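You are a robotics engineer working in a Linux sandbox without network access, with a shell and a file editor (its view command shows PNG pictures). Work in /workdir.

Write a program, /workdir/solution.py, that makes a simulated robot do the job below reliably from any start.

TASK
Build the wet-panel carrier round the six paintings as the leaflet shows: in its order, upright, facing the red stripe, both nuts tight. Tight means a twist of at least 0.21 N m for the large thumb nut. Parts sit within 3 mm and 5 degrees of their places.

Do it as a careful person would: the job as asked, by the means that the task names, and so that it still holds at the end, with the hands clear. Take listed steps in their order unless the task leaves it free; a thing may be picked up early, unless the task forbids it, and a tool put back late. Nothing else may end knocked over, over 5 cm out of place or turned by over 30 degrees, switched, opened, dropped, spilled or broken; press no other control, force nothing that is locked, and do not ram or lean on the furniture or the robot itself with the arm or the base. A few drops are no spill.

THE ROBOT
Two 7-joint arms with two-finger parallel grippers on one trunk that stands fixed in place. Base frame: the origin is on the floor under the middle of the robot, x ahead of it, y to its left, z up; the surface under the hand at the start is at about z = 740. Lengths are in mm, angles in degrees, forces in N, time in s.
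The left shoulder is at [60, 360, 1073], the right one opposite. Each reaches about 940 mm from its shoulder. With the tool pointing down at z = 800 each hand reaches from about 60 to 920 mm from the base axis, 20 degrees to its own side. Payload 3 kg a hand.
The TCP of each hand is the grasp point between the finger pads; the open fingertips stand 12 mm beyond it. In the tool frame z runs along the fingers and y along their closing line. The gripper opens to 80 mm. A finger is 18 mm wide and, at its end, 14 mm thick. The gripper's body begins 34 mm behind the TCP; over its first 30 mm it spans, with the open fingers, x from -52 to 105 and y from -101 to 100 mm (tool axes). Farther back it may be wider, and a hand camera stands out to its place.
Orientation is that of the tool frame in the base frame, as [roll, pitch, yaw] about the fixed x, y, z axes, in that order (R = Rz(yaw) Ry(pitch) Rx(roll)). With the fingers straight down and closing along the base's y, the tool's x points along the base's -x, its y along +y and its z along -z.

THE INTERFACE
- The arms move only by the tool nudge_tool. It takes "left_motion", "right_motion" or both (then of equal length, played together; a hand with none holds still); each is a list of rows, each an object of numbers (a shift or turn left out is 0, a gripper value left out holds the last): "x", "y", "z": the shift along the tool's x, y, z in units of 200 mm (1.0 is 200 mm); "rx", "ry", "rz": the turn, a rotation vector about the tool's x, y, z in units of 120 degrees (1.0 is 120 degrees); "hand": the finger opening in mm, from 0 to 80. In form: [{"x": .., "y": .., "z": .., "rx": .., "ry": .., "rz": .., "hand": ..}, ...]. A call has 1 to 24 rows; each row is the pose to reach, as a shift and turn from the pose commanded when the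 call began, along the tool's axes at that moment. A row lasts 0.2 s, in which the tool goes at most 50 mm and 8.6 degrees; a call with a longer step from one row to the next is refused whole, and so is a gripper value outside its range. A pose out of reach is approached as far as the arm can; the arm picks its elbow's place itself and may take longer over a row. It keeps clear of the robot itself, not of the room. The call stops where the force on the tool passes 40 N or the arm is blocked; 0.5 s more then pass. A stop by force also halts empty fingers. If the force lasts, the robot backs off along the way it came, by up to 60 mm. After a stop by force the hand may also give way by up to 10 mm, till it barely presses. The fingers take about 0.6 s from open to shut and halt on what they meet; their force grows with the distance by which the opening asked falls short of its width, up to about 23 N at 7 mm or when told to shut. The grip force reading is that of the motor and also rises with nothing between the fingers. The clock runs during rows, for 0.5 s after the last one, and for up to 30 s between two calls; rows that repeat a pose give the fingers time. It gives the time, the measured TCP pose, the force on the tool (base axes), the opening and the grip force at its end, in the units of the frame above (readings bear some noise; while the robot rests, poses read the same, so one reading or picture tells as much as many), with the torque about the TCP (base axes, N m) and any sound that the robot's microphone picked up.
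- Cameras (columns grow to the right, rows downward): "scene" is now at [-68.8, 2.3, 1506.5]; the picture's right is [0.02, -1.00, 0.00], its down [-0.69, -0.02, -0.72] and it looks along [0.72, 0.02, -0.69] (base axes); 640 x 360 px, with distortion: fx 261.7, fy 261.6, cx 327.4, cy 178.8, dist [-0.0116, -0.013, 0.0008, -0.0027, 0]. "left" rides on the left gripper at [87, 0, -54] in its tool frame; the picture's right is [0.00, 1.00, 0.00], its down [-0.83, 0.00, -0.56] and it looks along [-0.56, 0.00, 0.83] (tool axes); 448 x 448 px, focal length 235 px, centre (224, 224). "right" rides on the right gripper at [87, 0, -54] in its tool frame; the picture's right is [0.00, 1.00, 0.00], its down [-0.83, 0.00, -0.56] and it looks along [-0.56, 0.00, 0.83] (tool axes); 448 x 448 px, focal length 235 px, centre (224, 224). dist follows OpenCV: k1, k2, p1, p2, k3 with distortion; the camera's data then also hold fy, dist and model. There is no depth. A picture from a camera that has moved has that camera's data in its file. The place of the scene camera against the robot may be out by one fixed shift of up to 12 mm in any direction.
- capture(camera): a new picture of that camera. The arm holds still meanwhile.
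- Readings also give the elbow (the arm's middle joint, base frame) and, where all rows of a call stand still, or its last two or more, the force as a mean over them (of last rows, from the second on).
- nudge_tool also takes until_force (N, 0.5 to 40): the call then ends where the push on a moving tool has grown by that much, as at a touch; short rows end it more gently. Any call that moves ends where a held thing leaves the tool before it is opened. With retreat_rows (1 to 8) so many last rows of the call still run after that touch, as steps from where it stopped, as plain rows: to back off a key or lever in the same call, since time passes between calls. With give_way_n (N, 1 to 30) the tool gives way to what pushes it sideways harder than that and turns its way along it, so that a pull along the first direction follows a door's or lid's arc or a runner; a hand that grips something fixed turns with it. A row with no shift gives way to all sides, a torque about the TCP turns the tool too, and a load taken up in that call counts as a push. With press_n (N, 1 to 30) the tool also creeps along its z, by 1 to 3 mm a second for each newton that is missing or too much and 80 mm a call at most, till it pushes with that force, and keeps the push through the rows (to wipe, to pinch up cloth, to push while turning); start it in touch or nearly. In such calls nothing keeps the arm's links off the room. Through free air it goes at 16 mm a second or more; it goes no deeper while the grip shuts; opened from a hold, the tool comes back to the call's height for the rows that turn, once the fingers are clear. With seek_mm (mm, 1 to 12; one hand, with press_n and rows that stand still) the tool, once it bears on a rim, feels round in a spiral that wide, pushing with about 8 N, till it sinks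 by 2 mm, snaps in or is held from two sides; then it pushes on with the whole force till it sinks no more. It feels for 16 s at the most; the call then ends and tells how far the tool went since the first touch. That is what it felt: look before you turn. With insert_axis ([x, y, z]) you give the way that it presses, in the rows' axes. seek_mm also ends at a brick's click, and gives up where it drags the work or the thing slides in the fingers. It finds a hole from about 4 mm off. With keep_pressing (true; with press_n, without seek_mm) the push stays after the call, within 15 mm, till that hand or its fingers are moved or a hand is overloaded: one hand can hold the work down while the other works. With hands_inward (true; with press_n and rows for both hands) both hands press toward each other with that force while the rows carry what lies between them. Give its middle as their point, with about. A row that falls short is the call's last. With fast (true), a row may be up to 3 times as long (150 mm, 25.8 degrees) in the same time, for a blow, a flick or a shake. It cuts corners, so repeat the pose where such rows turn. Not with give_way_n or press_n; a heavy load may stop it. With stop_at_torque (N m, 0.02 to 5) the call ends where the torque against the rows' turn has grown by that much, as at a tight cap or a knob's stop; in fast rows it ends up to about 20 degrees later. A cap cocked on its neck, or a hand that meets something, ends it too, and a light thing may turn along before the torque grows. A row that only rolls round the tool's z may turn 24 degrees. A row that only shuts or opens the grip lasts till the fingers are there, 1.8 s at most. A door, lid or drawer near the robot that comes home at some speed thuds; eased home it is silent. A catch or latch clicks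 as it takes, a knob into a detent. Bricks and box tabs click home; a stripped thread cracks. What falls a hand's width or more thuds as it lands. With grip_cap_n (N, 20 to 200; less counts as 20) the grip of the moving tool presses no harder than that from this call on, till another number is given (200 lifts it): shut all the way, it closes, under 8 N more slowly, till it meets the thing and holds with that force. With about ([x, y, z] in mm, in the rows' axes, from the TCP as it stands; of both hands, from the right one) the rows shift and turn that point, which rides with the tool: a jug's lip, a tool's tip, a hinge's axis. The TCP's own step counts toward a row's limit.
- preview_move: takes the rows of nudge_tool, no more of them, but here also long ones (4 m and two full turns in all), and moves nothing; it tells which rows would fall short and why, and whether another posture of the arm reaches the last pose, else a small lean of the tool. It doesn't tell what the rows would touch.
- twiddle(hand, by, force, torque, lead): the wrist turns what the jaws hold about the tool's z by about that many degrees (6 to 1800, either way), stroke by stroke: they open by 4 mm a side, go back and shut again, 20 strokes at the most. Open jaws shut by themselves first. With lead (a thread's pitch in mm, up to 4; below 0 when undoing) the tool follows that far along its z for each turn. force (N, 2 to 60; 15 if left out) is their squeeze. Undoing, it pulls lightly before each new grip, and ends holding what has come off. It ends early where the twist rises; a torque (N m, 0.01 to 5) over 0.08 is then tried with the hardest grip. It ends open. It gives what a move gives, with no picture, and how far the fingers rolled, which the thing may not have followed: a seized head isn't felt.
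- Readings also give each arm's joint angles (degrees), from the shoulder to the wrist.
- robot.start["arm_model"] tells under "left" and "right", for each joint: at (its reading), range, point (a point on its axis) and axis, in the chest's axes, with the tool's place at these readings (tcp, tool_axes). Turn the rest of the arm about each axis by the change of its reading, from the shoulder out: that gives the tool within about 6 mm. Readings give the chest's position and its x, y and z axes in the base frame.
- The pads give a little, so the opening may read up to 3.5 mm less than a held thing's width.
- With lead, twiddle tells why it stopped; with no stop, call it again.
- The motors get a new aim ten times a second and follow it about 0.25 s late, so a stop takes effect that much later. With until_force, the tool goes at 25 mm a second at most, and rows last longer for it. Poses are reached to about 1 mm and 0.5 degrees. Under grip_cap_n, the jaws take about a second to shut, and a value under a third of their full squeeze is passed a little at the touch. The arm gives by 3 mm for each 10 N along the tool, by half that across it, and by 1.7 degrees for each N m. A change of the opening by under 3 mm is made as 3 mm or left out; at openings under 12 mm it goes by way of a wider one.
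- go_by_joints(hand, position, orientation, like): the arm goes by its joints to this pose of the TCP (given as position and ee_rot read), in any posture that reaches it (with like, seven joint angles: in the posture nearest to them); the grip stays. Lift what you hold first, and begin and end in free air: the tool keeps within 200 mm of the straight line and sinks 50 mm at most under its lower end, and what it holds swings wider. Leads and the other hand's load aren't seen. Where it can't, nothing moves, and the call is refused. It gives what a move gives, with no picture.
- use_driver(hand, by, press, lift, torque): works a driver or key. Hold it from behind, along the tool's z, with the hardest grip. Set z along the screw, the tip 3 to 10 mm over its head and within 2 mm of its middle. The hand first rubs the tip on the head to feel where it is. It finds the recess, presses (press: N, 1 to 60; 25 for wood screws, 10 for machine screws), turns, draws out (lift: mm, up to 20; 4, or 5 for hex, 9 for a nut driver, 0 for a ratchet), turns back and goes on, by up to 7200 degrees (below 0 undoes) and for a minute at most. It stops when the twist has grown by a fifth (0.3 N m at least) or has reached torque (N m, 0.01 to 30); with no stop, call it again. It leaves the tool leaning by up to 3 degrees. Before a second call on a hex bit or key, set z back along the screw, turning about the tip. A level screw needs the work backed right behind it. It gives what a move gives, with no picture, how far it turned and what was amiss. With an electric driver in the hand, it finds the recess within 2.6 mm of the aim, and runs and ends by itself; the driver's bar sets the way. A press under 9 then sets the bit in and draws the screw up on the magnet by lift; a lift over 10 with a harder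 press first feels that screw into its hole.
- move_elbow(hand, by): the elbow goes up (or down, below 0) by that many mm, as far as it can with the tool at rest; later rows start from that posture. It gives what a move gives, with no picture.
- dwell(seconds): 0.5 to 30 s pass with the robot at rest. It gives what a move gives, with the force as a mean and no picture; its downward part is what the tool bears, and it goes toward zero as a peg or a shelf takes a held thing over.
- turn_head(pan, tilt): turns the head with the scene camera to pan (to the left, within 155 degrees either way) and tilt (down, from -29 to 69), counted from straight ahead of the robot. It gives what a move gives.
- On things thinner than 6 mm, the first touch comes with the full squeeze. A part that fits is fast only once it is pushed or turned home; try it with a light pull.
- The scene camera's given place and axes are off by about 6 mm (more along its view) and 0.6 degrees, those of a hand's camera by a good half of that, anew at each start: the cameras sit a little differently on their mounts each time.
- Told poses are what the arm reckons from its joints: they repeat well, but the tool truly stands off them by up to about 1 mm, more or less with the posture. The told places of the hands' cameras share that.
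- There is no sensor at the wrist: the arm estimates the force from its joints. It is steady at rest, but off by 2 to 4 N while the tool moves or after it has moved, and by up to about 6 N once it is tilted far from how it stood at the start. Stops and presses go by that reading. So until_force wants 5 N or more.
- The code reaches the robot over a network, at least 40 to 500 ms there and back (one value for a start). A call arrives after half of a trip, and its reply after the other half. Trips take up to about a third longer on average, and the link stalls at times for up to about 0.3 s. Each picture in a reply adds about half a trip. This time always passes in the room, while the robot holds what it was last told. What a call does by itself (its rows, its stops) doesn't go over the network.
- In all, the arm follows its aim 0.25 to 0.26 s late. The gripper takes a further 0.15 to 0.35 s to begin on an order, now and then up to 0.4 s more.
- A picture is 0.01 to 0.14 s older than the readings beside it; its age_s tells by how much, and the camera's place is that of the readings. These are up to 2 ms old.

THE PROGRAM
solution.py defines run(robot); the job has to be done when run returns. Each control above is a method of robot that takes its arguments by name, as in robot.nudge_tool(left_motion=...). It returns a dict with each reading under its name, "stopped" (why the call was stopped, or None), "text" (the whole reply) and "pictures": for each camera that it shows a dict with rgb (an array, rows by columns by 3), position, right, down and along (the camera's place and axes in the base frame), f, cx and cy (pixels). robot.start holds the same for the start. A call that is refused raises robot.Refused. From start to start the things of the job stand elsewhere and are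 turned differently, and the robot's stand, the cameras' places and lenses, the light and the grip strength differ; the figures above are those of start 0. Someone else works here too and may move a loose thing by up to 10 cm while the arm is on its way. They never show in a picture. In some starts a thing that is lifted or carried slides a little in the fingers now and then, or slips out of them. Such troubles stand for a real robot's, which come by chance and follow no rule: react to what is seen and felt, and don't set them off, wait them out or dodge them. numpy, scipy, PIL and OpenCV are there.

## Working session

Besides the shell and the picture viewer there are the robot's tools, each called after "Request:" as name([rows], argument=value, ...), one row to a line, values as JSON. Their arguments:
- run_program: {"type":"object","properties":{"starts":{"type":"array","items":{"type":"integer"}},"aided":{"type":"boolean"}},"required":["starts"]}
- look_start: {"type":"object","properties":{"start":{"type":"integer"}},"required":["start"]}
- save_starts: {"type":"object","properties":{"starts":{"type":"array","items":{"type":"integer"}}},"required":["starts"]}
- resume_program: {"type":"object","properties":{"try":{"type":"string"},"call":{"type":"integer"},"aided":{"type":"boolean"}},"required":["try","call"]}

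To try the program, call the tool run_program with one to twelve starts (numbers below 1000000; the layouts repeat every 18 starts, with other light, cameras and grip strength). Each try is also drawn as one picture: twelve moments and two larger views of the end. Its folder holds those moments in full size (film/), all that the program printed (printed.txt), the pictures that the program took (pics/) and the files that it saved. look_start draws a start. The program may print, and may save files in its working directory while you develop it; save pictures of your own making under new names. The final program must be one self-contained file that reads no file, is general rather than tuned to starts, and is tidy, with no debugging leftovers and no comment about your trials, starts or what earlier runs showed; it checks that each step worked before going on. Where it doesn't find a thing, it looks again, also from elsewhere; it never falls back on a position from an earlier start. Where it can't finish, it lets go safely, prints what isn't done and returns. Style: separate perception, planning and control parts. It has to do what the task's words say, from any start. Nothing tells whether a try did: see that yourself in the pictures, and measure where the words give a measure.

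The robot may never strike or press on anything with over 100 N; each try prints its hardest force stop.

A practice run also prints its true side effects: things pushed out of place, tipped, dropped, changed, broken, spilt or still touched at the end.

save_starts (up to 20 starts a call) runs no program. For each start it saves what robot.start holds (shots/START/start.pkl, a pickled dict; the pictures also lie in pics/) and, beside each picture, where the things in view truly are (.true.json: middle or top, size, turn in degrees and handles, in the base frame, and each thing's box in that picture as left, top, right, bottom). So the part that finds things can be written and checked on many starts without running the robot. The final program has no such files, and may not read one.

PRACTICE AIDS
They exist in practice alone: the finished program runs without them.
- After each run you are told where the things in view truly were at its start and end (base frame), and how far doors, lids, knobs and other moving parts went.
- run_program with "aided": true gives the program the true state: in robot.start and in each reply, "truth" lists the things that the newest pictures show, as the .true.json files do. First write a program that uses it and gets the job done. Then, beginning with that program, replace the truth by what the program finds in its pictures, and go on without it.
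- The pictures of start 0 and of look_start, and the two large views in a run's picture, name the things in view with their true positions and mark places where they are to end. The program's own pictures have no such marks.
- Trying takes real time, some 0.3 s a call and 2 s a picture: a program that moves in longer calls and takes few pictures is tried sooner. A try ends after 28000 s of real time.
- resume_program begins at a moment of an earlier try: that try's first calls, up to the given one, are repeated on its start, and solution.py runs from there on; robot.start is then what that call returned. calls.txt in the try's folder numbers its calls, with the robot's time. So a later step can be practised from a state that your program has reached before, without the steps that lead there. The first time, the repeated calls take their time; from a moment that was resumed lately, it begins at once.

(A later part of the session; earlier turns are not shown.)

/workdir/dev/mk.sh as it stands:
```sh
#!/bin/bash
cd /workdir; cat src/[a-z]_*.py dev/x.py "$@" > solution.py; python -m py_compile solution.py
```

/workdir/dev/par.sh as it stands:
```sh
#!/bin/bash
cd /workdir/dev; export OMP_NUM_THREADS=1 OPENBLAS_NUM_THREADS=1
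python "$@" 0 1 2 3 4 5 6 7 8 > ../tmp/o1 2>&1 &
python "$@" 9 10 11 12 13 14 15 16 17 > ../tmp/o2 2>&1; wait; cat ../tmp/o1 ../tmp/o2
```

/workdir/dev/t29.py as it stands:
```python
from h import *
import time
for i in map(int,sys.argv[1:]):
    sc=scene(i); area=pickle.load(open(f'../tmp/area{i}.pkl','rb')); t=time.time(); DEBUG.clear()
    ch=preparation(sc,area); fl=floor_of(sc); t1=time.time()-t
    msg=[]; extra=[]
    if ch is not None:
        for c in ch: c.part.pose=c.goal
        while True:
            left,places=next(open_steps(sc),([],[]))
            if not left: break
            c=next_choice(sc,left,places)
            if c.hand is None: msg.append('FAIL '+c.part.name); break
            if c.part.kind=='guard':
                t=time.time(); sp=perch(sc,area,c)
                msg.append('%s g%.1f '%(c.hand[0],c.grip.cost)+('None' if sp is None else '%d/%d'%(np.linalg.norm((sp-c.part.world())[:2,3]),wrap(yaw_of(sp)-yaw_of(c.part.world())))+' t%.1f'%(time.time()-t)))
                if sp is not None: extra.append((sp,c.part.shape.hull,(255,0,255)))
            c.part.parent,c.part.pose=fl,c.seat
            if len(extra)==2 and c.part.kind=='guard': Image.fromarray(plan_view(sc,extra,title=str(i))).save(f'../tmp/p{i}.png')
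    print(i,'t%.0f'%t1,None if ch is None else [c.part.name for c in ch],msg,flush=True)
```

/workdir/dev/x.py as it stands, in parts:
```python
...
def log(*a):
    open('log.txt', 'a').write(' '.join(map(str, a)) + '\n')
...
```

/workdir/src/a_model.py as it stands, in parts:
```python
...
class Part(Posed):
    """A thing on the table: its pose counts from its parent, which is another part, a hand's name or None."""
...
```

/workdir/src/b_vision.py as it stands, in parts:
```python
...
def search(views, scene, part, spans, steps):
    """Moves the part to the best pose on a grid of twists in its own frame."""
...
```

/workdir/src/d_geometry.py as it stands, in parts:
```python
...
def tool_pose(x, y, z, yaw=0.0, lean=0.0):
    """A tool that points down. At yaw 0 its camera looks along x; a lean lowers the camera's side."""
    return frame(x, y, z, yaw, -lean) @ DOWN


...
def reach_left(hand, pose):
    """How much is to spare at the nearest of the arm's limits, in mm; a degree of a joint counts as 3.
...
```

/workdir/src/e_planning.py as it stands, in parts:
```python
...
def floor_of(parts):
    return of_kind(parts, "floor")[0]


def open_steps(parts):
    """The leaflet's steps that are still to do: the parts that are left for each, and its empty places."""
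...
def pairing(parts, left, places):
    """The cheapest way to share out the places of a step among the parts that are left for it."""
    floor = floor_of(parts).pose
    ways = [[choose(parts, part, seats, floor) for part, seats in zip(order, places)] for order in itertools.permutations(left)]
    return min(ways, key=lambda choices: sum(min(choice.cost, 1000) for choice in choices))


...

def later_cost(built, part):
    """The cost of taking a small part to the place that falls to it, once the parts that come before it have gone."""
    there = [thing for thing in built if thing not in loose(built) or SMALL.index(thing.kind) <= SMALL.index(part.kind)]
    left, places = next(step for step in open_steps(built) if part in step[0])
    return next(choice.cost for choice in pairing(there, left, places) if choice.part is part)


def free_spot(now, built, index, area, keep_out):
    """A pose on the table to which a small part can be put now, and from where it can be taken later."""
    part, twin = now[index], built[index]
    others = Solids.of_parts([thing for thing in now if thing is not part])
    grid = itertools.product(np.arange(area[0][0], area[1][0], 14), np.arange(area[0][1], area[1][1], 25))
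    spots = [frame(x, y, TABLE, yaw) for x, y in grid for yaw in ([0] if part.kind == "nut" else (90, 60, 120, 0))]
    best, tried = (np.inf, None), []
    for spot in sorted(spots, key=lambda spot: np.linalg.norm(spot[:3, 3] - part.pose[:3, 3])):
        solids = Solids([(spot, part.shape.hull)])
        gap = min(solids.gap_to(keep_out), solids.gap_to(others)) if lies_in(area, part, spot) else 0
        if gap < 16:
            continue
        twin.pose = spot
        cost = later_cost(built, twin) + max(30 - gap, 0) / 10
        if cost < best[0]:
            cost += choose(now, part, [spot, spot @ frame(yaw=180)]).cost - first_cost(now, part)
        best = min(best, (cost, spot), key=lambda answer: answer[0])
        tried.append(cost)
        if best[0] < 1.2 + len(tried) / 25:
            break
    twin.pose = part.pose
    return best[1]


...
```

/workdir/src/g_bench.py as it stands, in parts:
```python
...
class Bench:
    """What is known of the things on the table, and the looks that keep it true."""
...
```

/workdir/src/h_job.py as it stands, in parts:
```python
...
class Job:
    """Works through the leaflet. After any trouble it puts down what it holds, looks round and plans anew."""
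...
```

```bash
cd /workdir; python - <<'EOF'
p='src/e_planning.py'; s=open(p).read()
old=s[s.index('def later_cost('):s.index('def free_spot(')]
s=s.replace(old,'''def later_cost(built, part):
    """The cost of taking a small part to the place that falls to it, once the parts that come before it are in theirs."""
    there = list(built)
    for left, places in open_steps(built):
        if part in left:
            return next(choice.cost for choice in pairing(there, left, places) if choice.part is part)
        for thing, seats in zip(left, places):
            there[there.index(thing)] = Part(thing.kind, seats[0], floor_of(built))


''')
open(p,'w').write(s)
EOF
cd dev; ./par.sh t29.py; nproc
```

```text
0 t20 ['bar', 'floor', 'rack'] ['l g1.0 173/0 t0.1', 'r g1.0 168/15 t0.2']
1 t86 ['nut'] ['r g1.0 95/0 t0.1', 'l g1.0 137/0 t0.2']
2 t9 ['bar', 'floor'] ['r g1.0 87/0 t0.1', 'l g1.0 223/0 t0.5']
3 t12 ['handle'] ['l g1.0 155/0 t0.1', 'r g1.0 87/0 t0.1']
4 t41 ['bar', 'nut', 'floor'] ['r g1.0 124/0 t0.1', 'l g1.0 129/0 t0.1']
5 t2 ['floor', 'rack'] ['r g1.0 116/0 t0.1', 'l g1.0 127/0 t0.1']
6 t7 ['floor', 'rack'] ['r g1.0 168/0 t0.1', 'l g1.0 195/15 t0.4']
7 t30 ['handle', 'bar', 'floor', 'rack'] ['r g1.0 94/-15 t0.1', 'l g1.0 127/0 t0.1']
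8 t9 ['bar', 'floor', 'rack'] ['r g1.0 96/0 t0.1', 'l g2.5 170/0 t0.2']
9 t22 [] ['r g1.0 109/0 t0.0', 'l g1.0 184/0 t0.1']
10 t75 ['bar', 'floor'] ['r g1.0 159/0 t0.1', 'l g1.0 138/0 t0.1']
11 t11 ['bar', 'floor'] ['r g1.0 110/15 t0.2', 'l g1.0 153/0 t0.1']
12 t51 ['bar', 'nut', 'floor', 'rack'] ['l g1.0 131/0 t0.1', 'r g1.0 176/0 t0.1']
13 t5 ['handle'] ['r g1.0 253/0 t0.4', 'l g1.0 223/0 t0.5']
14 t6 ['floor'] ['r g1.0 93/0 t0.1', 'l g1.0 157/0 t0.1']
15 t21 [] ['r g1.0 138/0 t0.1', 'l g1.0 162/0 t0.1']
16 t24 [] ['r g1.0 181/0 t0.2', 'l g1.0 160/0 t0.1']
17 t5 ['floor'] ['l g1.0 286/0 t1.0', 'r g1.0 122/0 t0.1']
2
```

```bash
cd /workdir/dev; python - <<'EOF'
from h import *
for T in Bench.TOURS:
    print([(p, round(reach_left('left',tool_pose(*p))), round(reach_left('right',tool_pose(p[0],-p[1],p[2],-p[3],p[4])))) for p in T])
EOF
grep -B3 "fell short" ../runs/039*/log.txt | cut -c1-200 | head -5
```

```text
[((470, 480, 1080, 0, -15), 205, 205), ((700, 540, 1080, -60, -15), 88, 88), ((720, 270, 1080, -80, -15), 83, 83), ((470, 140, 1080, -20, -15), 206, 206), ((640, 140, 1080, 70, -15), 144, 144), ((600, 230, 1110, -15, 15), 116, 116)]
[((560, 600, 1060, -45, -10), 174, 174), ((760, 420, 1060, -130, -15), 114, 114), ((560, 300, 1060, 0, -25), 166, 166), ((740, 120, 1060, -40, -30), -51, -51), ((480, 200, 1060, -75, -15), 192, 192), ((620, 330, 1060, 90, -15), 122, 122)]
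  #201 go_by l 0 {'like': array([ 22.,  45.,   0.,  51.,  -9., 112., -19.])} [675.0, 146.1, 1059.6] [-179.9, -30.0, 140.0] F [2.2, -0.3, -0.8] M [-0.05, 0.31, 0.11] gap 79.9 q [ 20  45   4  51 -11 113
  #202 nudge l 2  [691.3, 139.4, 1060.0] [-179.9, -29.9, 140.0] F [1.6, -1.0, -1.4] M [-0.06, 0.32, 0.09] gap 79.9 q [ 22  58   1  27 -11 123 -20] t 394.3 
      left hand out of reach, approached as far as the arm can: row 1 (row 1: the arm is stretched; short by 18.0 mm and 0.0 degrees)
N !!!! trouble the left hand fell short ['survey', 'tour', 'travel', 'move']
--
```

```bash
cd /workdir; sed -i 's/(740, 120, 1060, -40, -30)/(660, 150, 1060, -40, -12)/' src/g_bench.py; dev/mk.sh dev/y.py; cat > dev/r.sh <<'EOF'
#!/bin/bash
# short report of run $1: per start, key notes
for f in /workdir/runs/$(printf %03d $1)_start*; do echo "--- $(basename $f): $(tail -n 1 $f/printed.txt)"; grep '^N' $f/log.txt | sed -e 's/^N //' -e 's/  */ /g' -e 's/np.float64//g' -e 's/\[ /[/g' -e 's/ \]/]/g' | grep -E "${2:-trouble|plan}" | cut -c1-${3:-220}; done
EOF
chmod +x dev/r.sh
```

```text
(no output)
```

Request:
run_program(starts=[9], aided=true)

```text
start 9: the program ran to its end; ended at 1605 s after 742 calls; force stops 0; side effects: none; picture: runs/044_start9/film.png
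truly, at the start (base frame, mm): carrier floor middle [662.0, 31.0, 816.0], turned -91.0 degrees; grooved end wall middle [565.0, 448.0, 805.0], turned -97.0 degrees; plywood guard middle [529.0, 310.0, 763.0], turned -102.0 degrees; grooved end wall middle [575.0, -429.0, 805.0], turned 72.0 degrees; plywood guard middle [564.0, -289.0, 763.0], turned -77.0 degrees; landscape painting middle [661.0, -267.0, 795.0], turned -77.0 degrees; landscape painting middle [568.0, 302.0, 795.0], turned -102.0 degrees; landscape painting middle [720.0, -253.0, 795.0], turned -77.0 degrees; landscape painting middle [685.0, 276.0, 795.0], turned -102.0 degrees; landscape painting middle [603.0, -280.0, 795.0], turned -77.0 degrees; landscape painting middle [627.0, 289.0, 795.0], turned -102.0 degrees; clamping bar middle [492.0, -45.0, 746.0], turned 111.0 degrees; carrying handle middle [453.0, 239.0, 767.0], turned -88.0 degrees; large thumb nut middle [478.0, -205.0, 747.0], turned 178.0 degrees; large thumb nut middle [776.0, -386.0, 747.0], turned -111.0 degrees; slotted drying block middle [607.0, 293.0, 750.0], turned -102.0 degrees
truly, at the end (base frame, mm): carrier floor middle [662.0, 28.0, 816.0], turned -92.0 degrees; grooved end wall middle [660.0, -50.0, 804.0], turned 88.0 degrees; plywood guard middle [599.0, 30.0, 773.0], turned -92.0 degrees; grooved end wall middle [664.0, 106.0, 804.0], turned -92.0 degrees; landscape painting middle [707.0, 26.0, 805.0], turned -92.0 degrees; landscape painting middle [689.0, 26.0, 805.0], turned -92.0 degrees; landscape painting middle [652.0, 29.0, 805.0], turned -92.0 degrees; landscape painting middle [635.0, 28.0, 805.0], turned -92.0 degrees; landscape painting middle [617.0, 29.0, 805.0], turned -92.0 degrees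; clamping bar middle [661.0, 28.0, 865.0], turned -92.0 degrees; carrying handle middle [661.0, 27.0, 898.0], turned 88.0 degrees; large thumb nut middle [659.0, -73.0, 884.0], turned 36.0 degrees; large thumb nut middle [665.0, 129.0, 884.0], turned 54.0 degrees
The carrier is built and both nuts are tight.
```

```bash
cd /workdir; dev/r.sh 44 "trouble|plan|choice|confirm|dipped|slid|lowered|nut|stroke|held|perch"
```

```text
--- 044_start9: The carrier is built and both nuts are tight.
survey [] floor 0.77 rack 0.82 rack 0.76 handle 0.83 bar 0.79 stand 0.86 stand 0.76 nut 0.79 nut 0.7 [np.float32(0.41), np.float32(0.57)] leaflet 0.74
 [('floor', 663, 30, -91), ('rack', 642, -272, -77), ('rack', 607, 292, -102), ('handle', 453, 239, 93), ('bar', 492, -46, 111), ('stand', 575, -430, 72), ('stand', 565, 448, -97), ('nut', 777, -387, 0), ('nut', 479, -20
plan []
== choice wall left 0.3 (90, 0) call 52
lowered wall 0.4 [-0. 0. 0. 0.1 -0.1 0.] -0.1 0.3
confirm wall -0.1 T d[-0.3 -0.6 -0.5] yaw -0.5 tilt 0
== choice wall right 0.3 (90, 0) call 78
lowered wall 0.2 [0. -0. -0. -0.3 0.1 -0.] -0.3 0.3
confirm wall -1.0 T d[-0.6 0.7 -0.5] yaw 0.3 tilt 0
== choice guard left 2.7 (180, 1) call 105
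perch [448.6 476.6] -102.3
dipped guard True [-0.1 -0. 0.2 -0. -0.2 0.1]
slid guard 104 4.1
confirm guard 0.2 T d[-0.7 0.2 0.] yaw 0.2 tilt 0
== choice guard right 2.7 (0, 1) call 152
perch [448.6 -273.4] -77.0
dipped guard True [0.6 0. 0.4 -0. -0.3 -0.]
slid guard 105 3.2
confirm guard 0.3 T d[-0.7 0.8 0.] yaw 0.3 tilt 0
== choice purple painting right 0.3 (0, 0) call 198
dipped purple painting True [0.1 -0. -0.1 -0. -0.2 -0.]
slid purple painting 108 0.3
confirm purple painting 0.8 T d[-0.3 0. 0.] yaw -0.6 tilt 0
== choice blue painting left 0.3 (0, 0) call 226
dipped blue painting True [0.2 0. -1.2 0.1 0.2 -0.]
slid blue painting 90 17.4
confirm blue painting 1.2 T d[0.7 -0.2 0.] yaw 0.4 tilt 0
== choice green painting right 0.4 (0, 0) call 258
dipped green painting True [-0. -0. 0.2 -0.1 -0.1 -0.]
slid green painting 90 18.0
confirm green painting 1.1 T d[-0.5 0.1 0.] yaw -0.5 tilt 0
== choice yellow painting left 0.4 (0, 0) call 290
dipped yellow painting True [-0.1 -0. 0.5 -0.1 0. -0.]
slid yellow painting 90 18.0
confirm yellow painting 0.4 T d[-0.1 1.3 0.] yaw -0.6 tilt 0
== choice orange painting right 0.4 (0, 0) call 322
held orange painting [0.83 0.85] [-1.5 0. 4.5 0. -0.8 0.]
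dipped orange painting True [-1.8 0. 2.2 0.1 1. -0.]
slid orange painting 92 16.3
confirm orange painting 0.7 T d[-0.4 0.2 0.] yaw -0.5 tilt 0
== choice red painting left 0.4 (0, 0) call 354
dipped red painting True [-0.2 0. -0.7 0. 0. -0.1]
slid red painting 90 18.2
confirm red painting 0.7 T d[0.7 0. 0.] yaw -0.6 tilt 0
== choice bar left 0.4 (180, 0) call 383
lowered bar -0.1 [0.1 -0. -0.6 -0.3 -0.3 -0.1] 0.1 0.4
confirm bar 0.6 T d[-0. 0.6 0.] yaw -0.6 tilt 0
== choice handle left 0.3 (180, 0) call 408
lowered handle 0.6 [0.2 0. -0.2 -0. -0.2 -0.1] 0.4 0.3
confirm handle 0.7 T d[-0.4 -0.6 1.3] yaw 0.4 tilt 0
== choice nut right 0.3 (0, 0) call 437
sight nut base [-0.7 -0.7 0.] own [0.77 22.58] T d[-0. 1.7 0.] yaw -2.0 tilt 0
over nut [-0.1 -0. 0.1 0. 1.2 0.] 0.75 base [0.3 0.2 -0.] T d[-0.1 0.6 -0.1] yaw -1.4 tilt 0
nut -0.1
== choice nut right 0.4 (0, 0) call 463
sight nut base [-0.1 -0.3 0.] own [0.77 21.65] T d[-0.5 1.6 0.] yaw 69.0 tilt 0
over nut [-0.1 -0. 0.2 0. 1. 0.] 0.72 base [-0.1 0.4 -0.] T d[0.1 -0.1 0.1] yaw 70.6 tilt 1
nut -0.1
nutfit 142.8 [0.66 26.69] T d[-0.4 1.1 0.2] yaw 72.4 tilt 0
nutfit 140.3 [0.61 26.42] T d[0. 1.3 -0.3] yaw 73.3 tilt 0
nutfit 140.2 [0.6 26.65] T d[-0.2 1.2 -0.2] yaw 73.4 tilt 0
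nutfit 138.2 [0.64 23.84] T d[-0.9 1. -0.2] yaw 83.5 tilt 0
nutfit 142.8 [0.61 27.07] T d[-1.3 1.7 0.2] yaw -2.5 tilt 0
nutfit 139.3 [0.62 26.89] T d[-0.1 1.7 0.7] yaw -3.5 tilt 0
nutfit 139.9 [0.66 26.97] T d[-1.1 1.2 0.1] yaw -3.4 tilt 0
nutfit 136.7 [0.61 25.71] T d[-0.1 1. 1.3] yaw -3.5 tilt 0
nutfit 138.0 [0.66 25.45] T d[-0.4 0.6 -0.] yaw 83.6 tilt 0
nutfit 137.6 [0.62 24.96] T d[-0.5 -0.1 0.4] yaw -29.5 tilt 0
nutfit 137.2 [0.67 25.3] T d[-0.4 0.7 0.8] yaw -29.5 tilt 0
nutfit 137.4 [0.63 25.52] T d[-0.4 -0.5 -0.4] yaw 60.6 tilt 0
nutfit 137.1 [0.63 25.3] T d[-0.2 0.5 -0.1] yaw 60.5 tilt 0
stroke [26.6, 26.6, 26.6, 26.6, 26.6, 26.6] 0.04
stroke [26.6, 26.6, 26.6, 26.6, 26.6, 26.6] 0.15
stroke [27.0, 27.0, 27.0, 27.0, 27.4, 27.4] 0.11
nutfit 136.6 [0.65 25.34] T d[0.4 0.6 0.4] yaw -8.7 tilt 0
stroke [27.0, 27.4, 27.4, 27.0, 27.0, 27.0] 0.2
stroke [27.4, 26.6, 27.4, 26.6, 27.4, 26.6] 0.23
stroke [26.6, 27.0, 27.4, 27.0, 27.4, 26.6] 0.08
stroke [26.6, 27.4, 27.4, 27.4, 27.4, 27.0] 0.11
nutfit 137.4 [0.65 25.75] T d[-0.8 1.5 0.6] yaw -3.8 tilt 0
stroke [26.6, 26.6, 26.6, 26.6, 26.6, 26.6] 0.11
stroke [26.6, 26.6, 26.6, 26.6, 26.6, 26.6] 0.23
stroke [26.6, 26.6, 26.6, 26.6, 26.6, 26.6] 0.05
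nutfit 136.7 [0.59 25.71] T d[-0.7 0.7 0.3] yaw -85.7 tilt 0
stroke [27.0, 27.0, 27.0, 27.0, 27.0, 27.0] 0.07
stroke [27.0, 27.0, 27.4, 26.6, 26.6, 27.4] 0.4
stroke [27.4, 27.0, 27.4, 27.0, 27.0, 27.4] 0.42
stroke [27.4, 27.0, 27.4, 27.0, 27.0, 27.4] 0.33
nutfit 136.3 [0.67 25.73] T d[-0.2 1.5 0.7] yaw -50.5 tilt 0
stroke [27.4, 27.0, 27.4, 27.0, 27.0, 27.4] 0.32
stroke [27.4, 26.6, 27.4, 27.0, 27.4, 27.0] 0.28
stroke [27.4, 26.6, 27.4, 26.6, 27.4, 27.0] 0.26
nutfit 136.6 [0.72 25.36] T d[0.3 0.7 0.4] yaw -33.1 tilt 0
stroke [26.6, 27.4, 27.4, 27.4, 27.4, 27.0] 0.05
stroke [26.6, 27.4, 27.4, 27.4, 27.4, 27.0] 0.11
```

View /workdir/runs/044_start9/film.png

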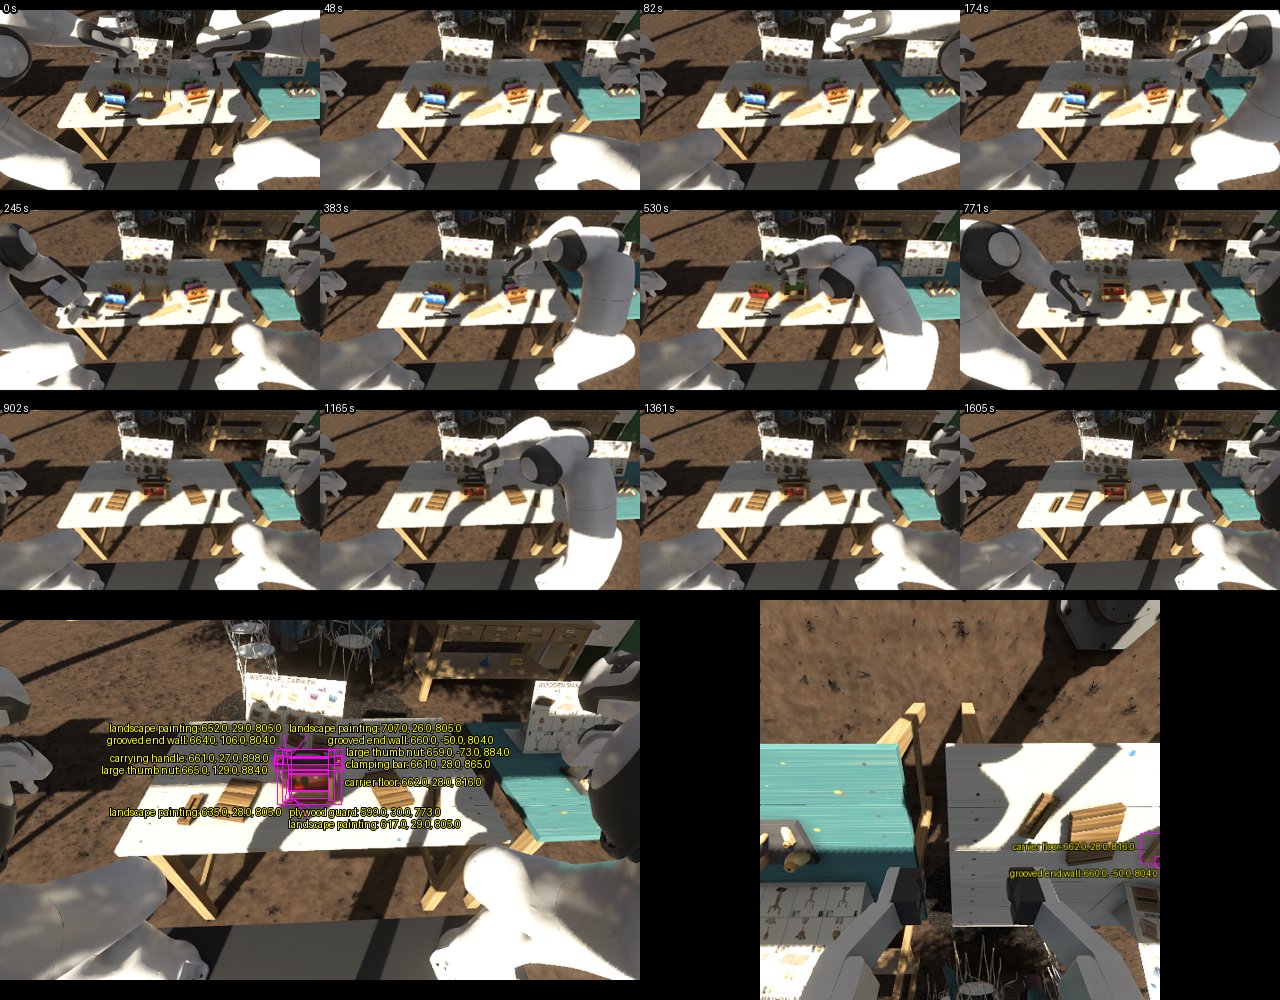

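```bash
cd /workdir/runs; ls -ld --time-style=full-iso 033* 034* 035* 038* 039* 04* | awk '{print $7, $9}' | cut -c1-8,19-; ls -l --time-style=full-iso 044_start9 | awk '{print $7,$9}' | cut -c1-8,19-; ls -l --time-style=full-iso 044_start9/pics | awk '{print $7,$9}' | cut -c1-8,19- | sed -n '2~30p'; cat 044_start9/printed.txt; ls -l --time-style=full-iso 033_start{0,1,8}/shots.pkl 033_start0/solution.py
```

```text
07:19:52 033_start0
07:20:11 033_start1
07:20:13 033_start2
07:20:10 033_start3
07:20:11 033_start4
07:19:57 033_start5
07:19:56 033_start6
07:19:54 033_start7
07:20:27 033_start8
07:21:40 034_start10
07:21:34 034_start11
07:21:23 034_start12
07:21:33 034_start13
07:21:20 034_start14
07:21:49 034_start15
07:21:21 034_start16
07:21:35 034_start17
07:21:24 034_start9
07:50:30 035_start13
08:03:54 038_start9
08:13:35 039_start9
08:18:09 040_start9
08:19:25 041_start9
08:22:09 042_start9
08:24:51 043_start9
09:29:42 044_start9
 
08:42:10 c105.pkl
08:43:55 c152.pkl
08:45:31 c198.pkl
08:46:32 c226.pkl
08:47:29 c258.pkl
08:48:46 c290.pkl
08:49:54 c322.pkl
08:51:21 c354.pkl
08:53:05 c383.pkl
08:53:53 c408.pkl
08:55:03 c437.pkl
08:56:33 c463.pkl
08:39:50 c52.pkl
08:41:02 c78.pkl
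00:00:00 calls.txt
09:29:42 film
00:00:00 film.png
09:29:17 log.txt
09:27:44 pics
09:29:17 printed.txt
09:29:17 shots.pkl
08:37:49 solution.py
00:00:00 000_left.json
00:00:00 074_left.json
00:00:00 176_left.json
00:00:00 279_left.json
00:00:00 382_right.json
00:00:00 471_left.json
00:00:00 585_right.json
The carrier is built and both nuts are tight.
-rw-r--r-- 1 agent agent 6754700 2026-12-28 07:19:48.616160861 +0000 033_start0/shots.pkl
-rw-r--r-- 1 agent agent   47668 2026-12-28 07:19:17.921190854 +0000 033_start0/solution.py
-rw-r--r-- 1 agent agent 6754852 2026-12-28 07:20:07.224161646 +0000 033_start1/shots.pkl
-rw-r--r-- 1 agent agent 6754700 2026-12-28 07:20:23.160181716 +0000 033_start8/shots.pkl
```

```bash
cd /workdir/runs; python - <<'EOF'
import re
L=open('044_start9/log.txt').read().split('\n')
buf=[]
for l in L:
    m=re.search(r'#(\d+) (\w+) (\w) .*F (\[.*?\]) M (\[.*?\]) gap ([\d.]+).* t ([\d.]+)',l)
    if m:
        buf.append(m)
        if m[2]=='twidd': print(l[:60], m[7], L[L.index(l)+1][:200])
    if l.startswith('N stroke'):
        b=buf[-7:]; print(b[0][1],b[0][3],'Mz',[eval(x[5])[2] for x in b],'gap',[float(x[6]) for x in b[1:]],'t',b[0][7])
EOF
```

```text
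  #496 twidd l 0 {'by': 900.0, 'force': 10.0, 'lead': 1.0} [ 972.4       fingers rolled: 900.0 | strokes: 7
  #504 twidd l 0 {'by': 710.950485304279, 'force': 10.0, 'le 1030.0       fingers rolled: 711.0 | strokes: 6
  #517 twidd r 0 {'by': 900.0, 'force': 10.0, 'lead': 1.0} [ 1099.9       fingers rolled: 900.0 | strokes: 6
  #526 twidd r 0 {'by': 900.0, 'force': 10.0, 'lead': 1.0} [ 1165.4       fingers rolled: 900.0 | strokes: 6
  #539 twidd l 0 {'by': 291.6524783408852, 'force': 10.0, 'l 1205.0       fingers rolled: 292.0 | strokes: 3
  #547 twidd l 0 {'by': 90.0, 'force': 10.0, 'lead': 1.0} [6 1225.0       fingers rolled: 90.0 | strokes: 2
555 l Mz [0.07, 0.04, 0.09, 0.09, 0.04, 0.09, 0.04] gap [26.6, 26.6, 26.6, 26.6, 26.6, 26.6] t 1238.7
563 l Mz [0.06, 0.08, 0.08, 0.05, -0.05, 0.07, 0.15] gap [26.6, 26.6, 26.6, 26.6, 26.6, 26.6] t 1254.7
571 l Mz [0.06, 0.14, 0.07, 0.19, 0.17, 0.24, 0.11] gap [27.0, 27.0, 27.0, 27.0, 27.4, 27.4] t 1270.7
583 l Mz [0.02, -0.02, 0.19, 0.06, 0.23, 0.04, 0.2] gap [27.0, 27.4, 27.4, 27.0, 27.0, 27.0] t 1292.5
591 l Mz [0.05, 0.05, 0.26, 0.24, 0.38, 0.15, 0.23] gap [27.4, 26.6, 27.4, 26.6, 27.4, 26.6] t 1308.5
599 l Mz [-0.07, -0.06, 0.11, 0.26, 0.06, 0.14, 0.08] gap [26.6, 27.0, 27.4, 27.0, 27.4, 26.6] t 1324.6
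607 l Mz [0.02, -0.06, 0.13, 0.39, 0.01, 0.25, 0.11] gap [26.6, 27.4, 27.4, 27.4, 27.4, 27.0] t 1340.8
625 r Mz [-0.06, -0.03, 0.15, 0.07, 0.15, 0.14, 0.11] gap [26.6, 26.6, 26.6, 26.6, 26.6, 26.6] t 1375.1
633 r Mz [-0.01, 0.04, 0.14, -0.01, 0.05, 0.08, 0.23] gap [26.6, 26.6, 26.6, 26.6, 26.6, 26.6] t 1391.2
641 r Mz [0.14, 0.12, 0.12, 0.06, 0.31, 0.02, 0.05] gap [26.6, 26.6, 26.6, 26.6, 26.6, 26.6] t 1407.2
653 r Mz [0.05, 0.04, 0.08, 0.07, 0.09, 0.33, 0.07] gap [27.0, 27.0, 27.0, 27.0, 27.0, 27.0] t 1428.8
661 r Mz [0.1, 0.08, 0.18, 0.01, 0.07, 0.25, 0.4] gap [27.0, 27.0, 27.4, 26.6, 26.6, 27.4] t 1445.3
669 r Mz [0.11, 0.11, 0.29, -0.02, 0.3, -0.24, 0.42] gap [27.4, 27.0, 27.4, 27.0, 27.0, 27.4] t 1462.1
677 r Mz [-0.2, -0.13, 0.23, 0.08, 0.25, -0.07, 0.33] gap [27.4, 27.0, 27.4, 27.0, 27.0, 27.4] t 1478.4
689 r Mz [0.1, 0.11, 0.28, 0.1, 0.26, 0.16, 0.32] gap [27.4, 27.0, 27.4, 27.0, 27.0, 27.4] t 1500.2
697 r Mz [0.03, 0.08, 0.54, 0.14, 0.27, 0.21, 0.28] gap [27.4, 26.6, 27.4, 27.0, 27.4, 27.0] t 1516.5
705 r Mz [0.01, -0.09, 0.32, 0.15, 0.27, 0.02, 0.26] gap [27.4, 26.6, 27.4, 26.6, 27.4, 27.0] t 1532.8
723 l Mz [0.15, 0.03, 0.16, 0.34, 0.11, 0.26, 0.05] gap [26.6, 27.4, 27.4, 27.4, 27.4, 27.0] t 1566.6
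731 l Mz [0.05, 0.11, 0.1, 0.27, 0.15, 0.3, 0.11] gap [26.6, 27.4, 27.4, 27.4, 27.4, 27.0] t 1583.3
```

```bash
cd /workdir; cat > dev/nofasten.py <<'EOF'
def _nf(self): self.tight = {1, 2}
Job.fasten = _nf
Job.ATTEMPTS = 4
EOF
dev/mk.sh dev/y.py dev/nofasten.py
```

```text
(no output)
```

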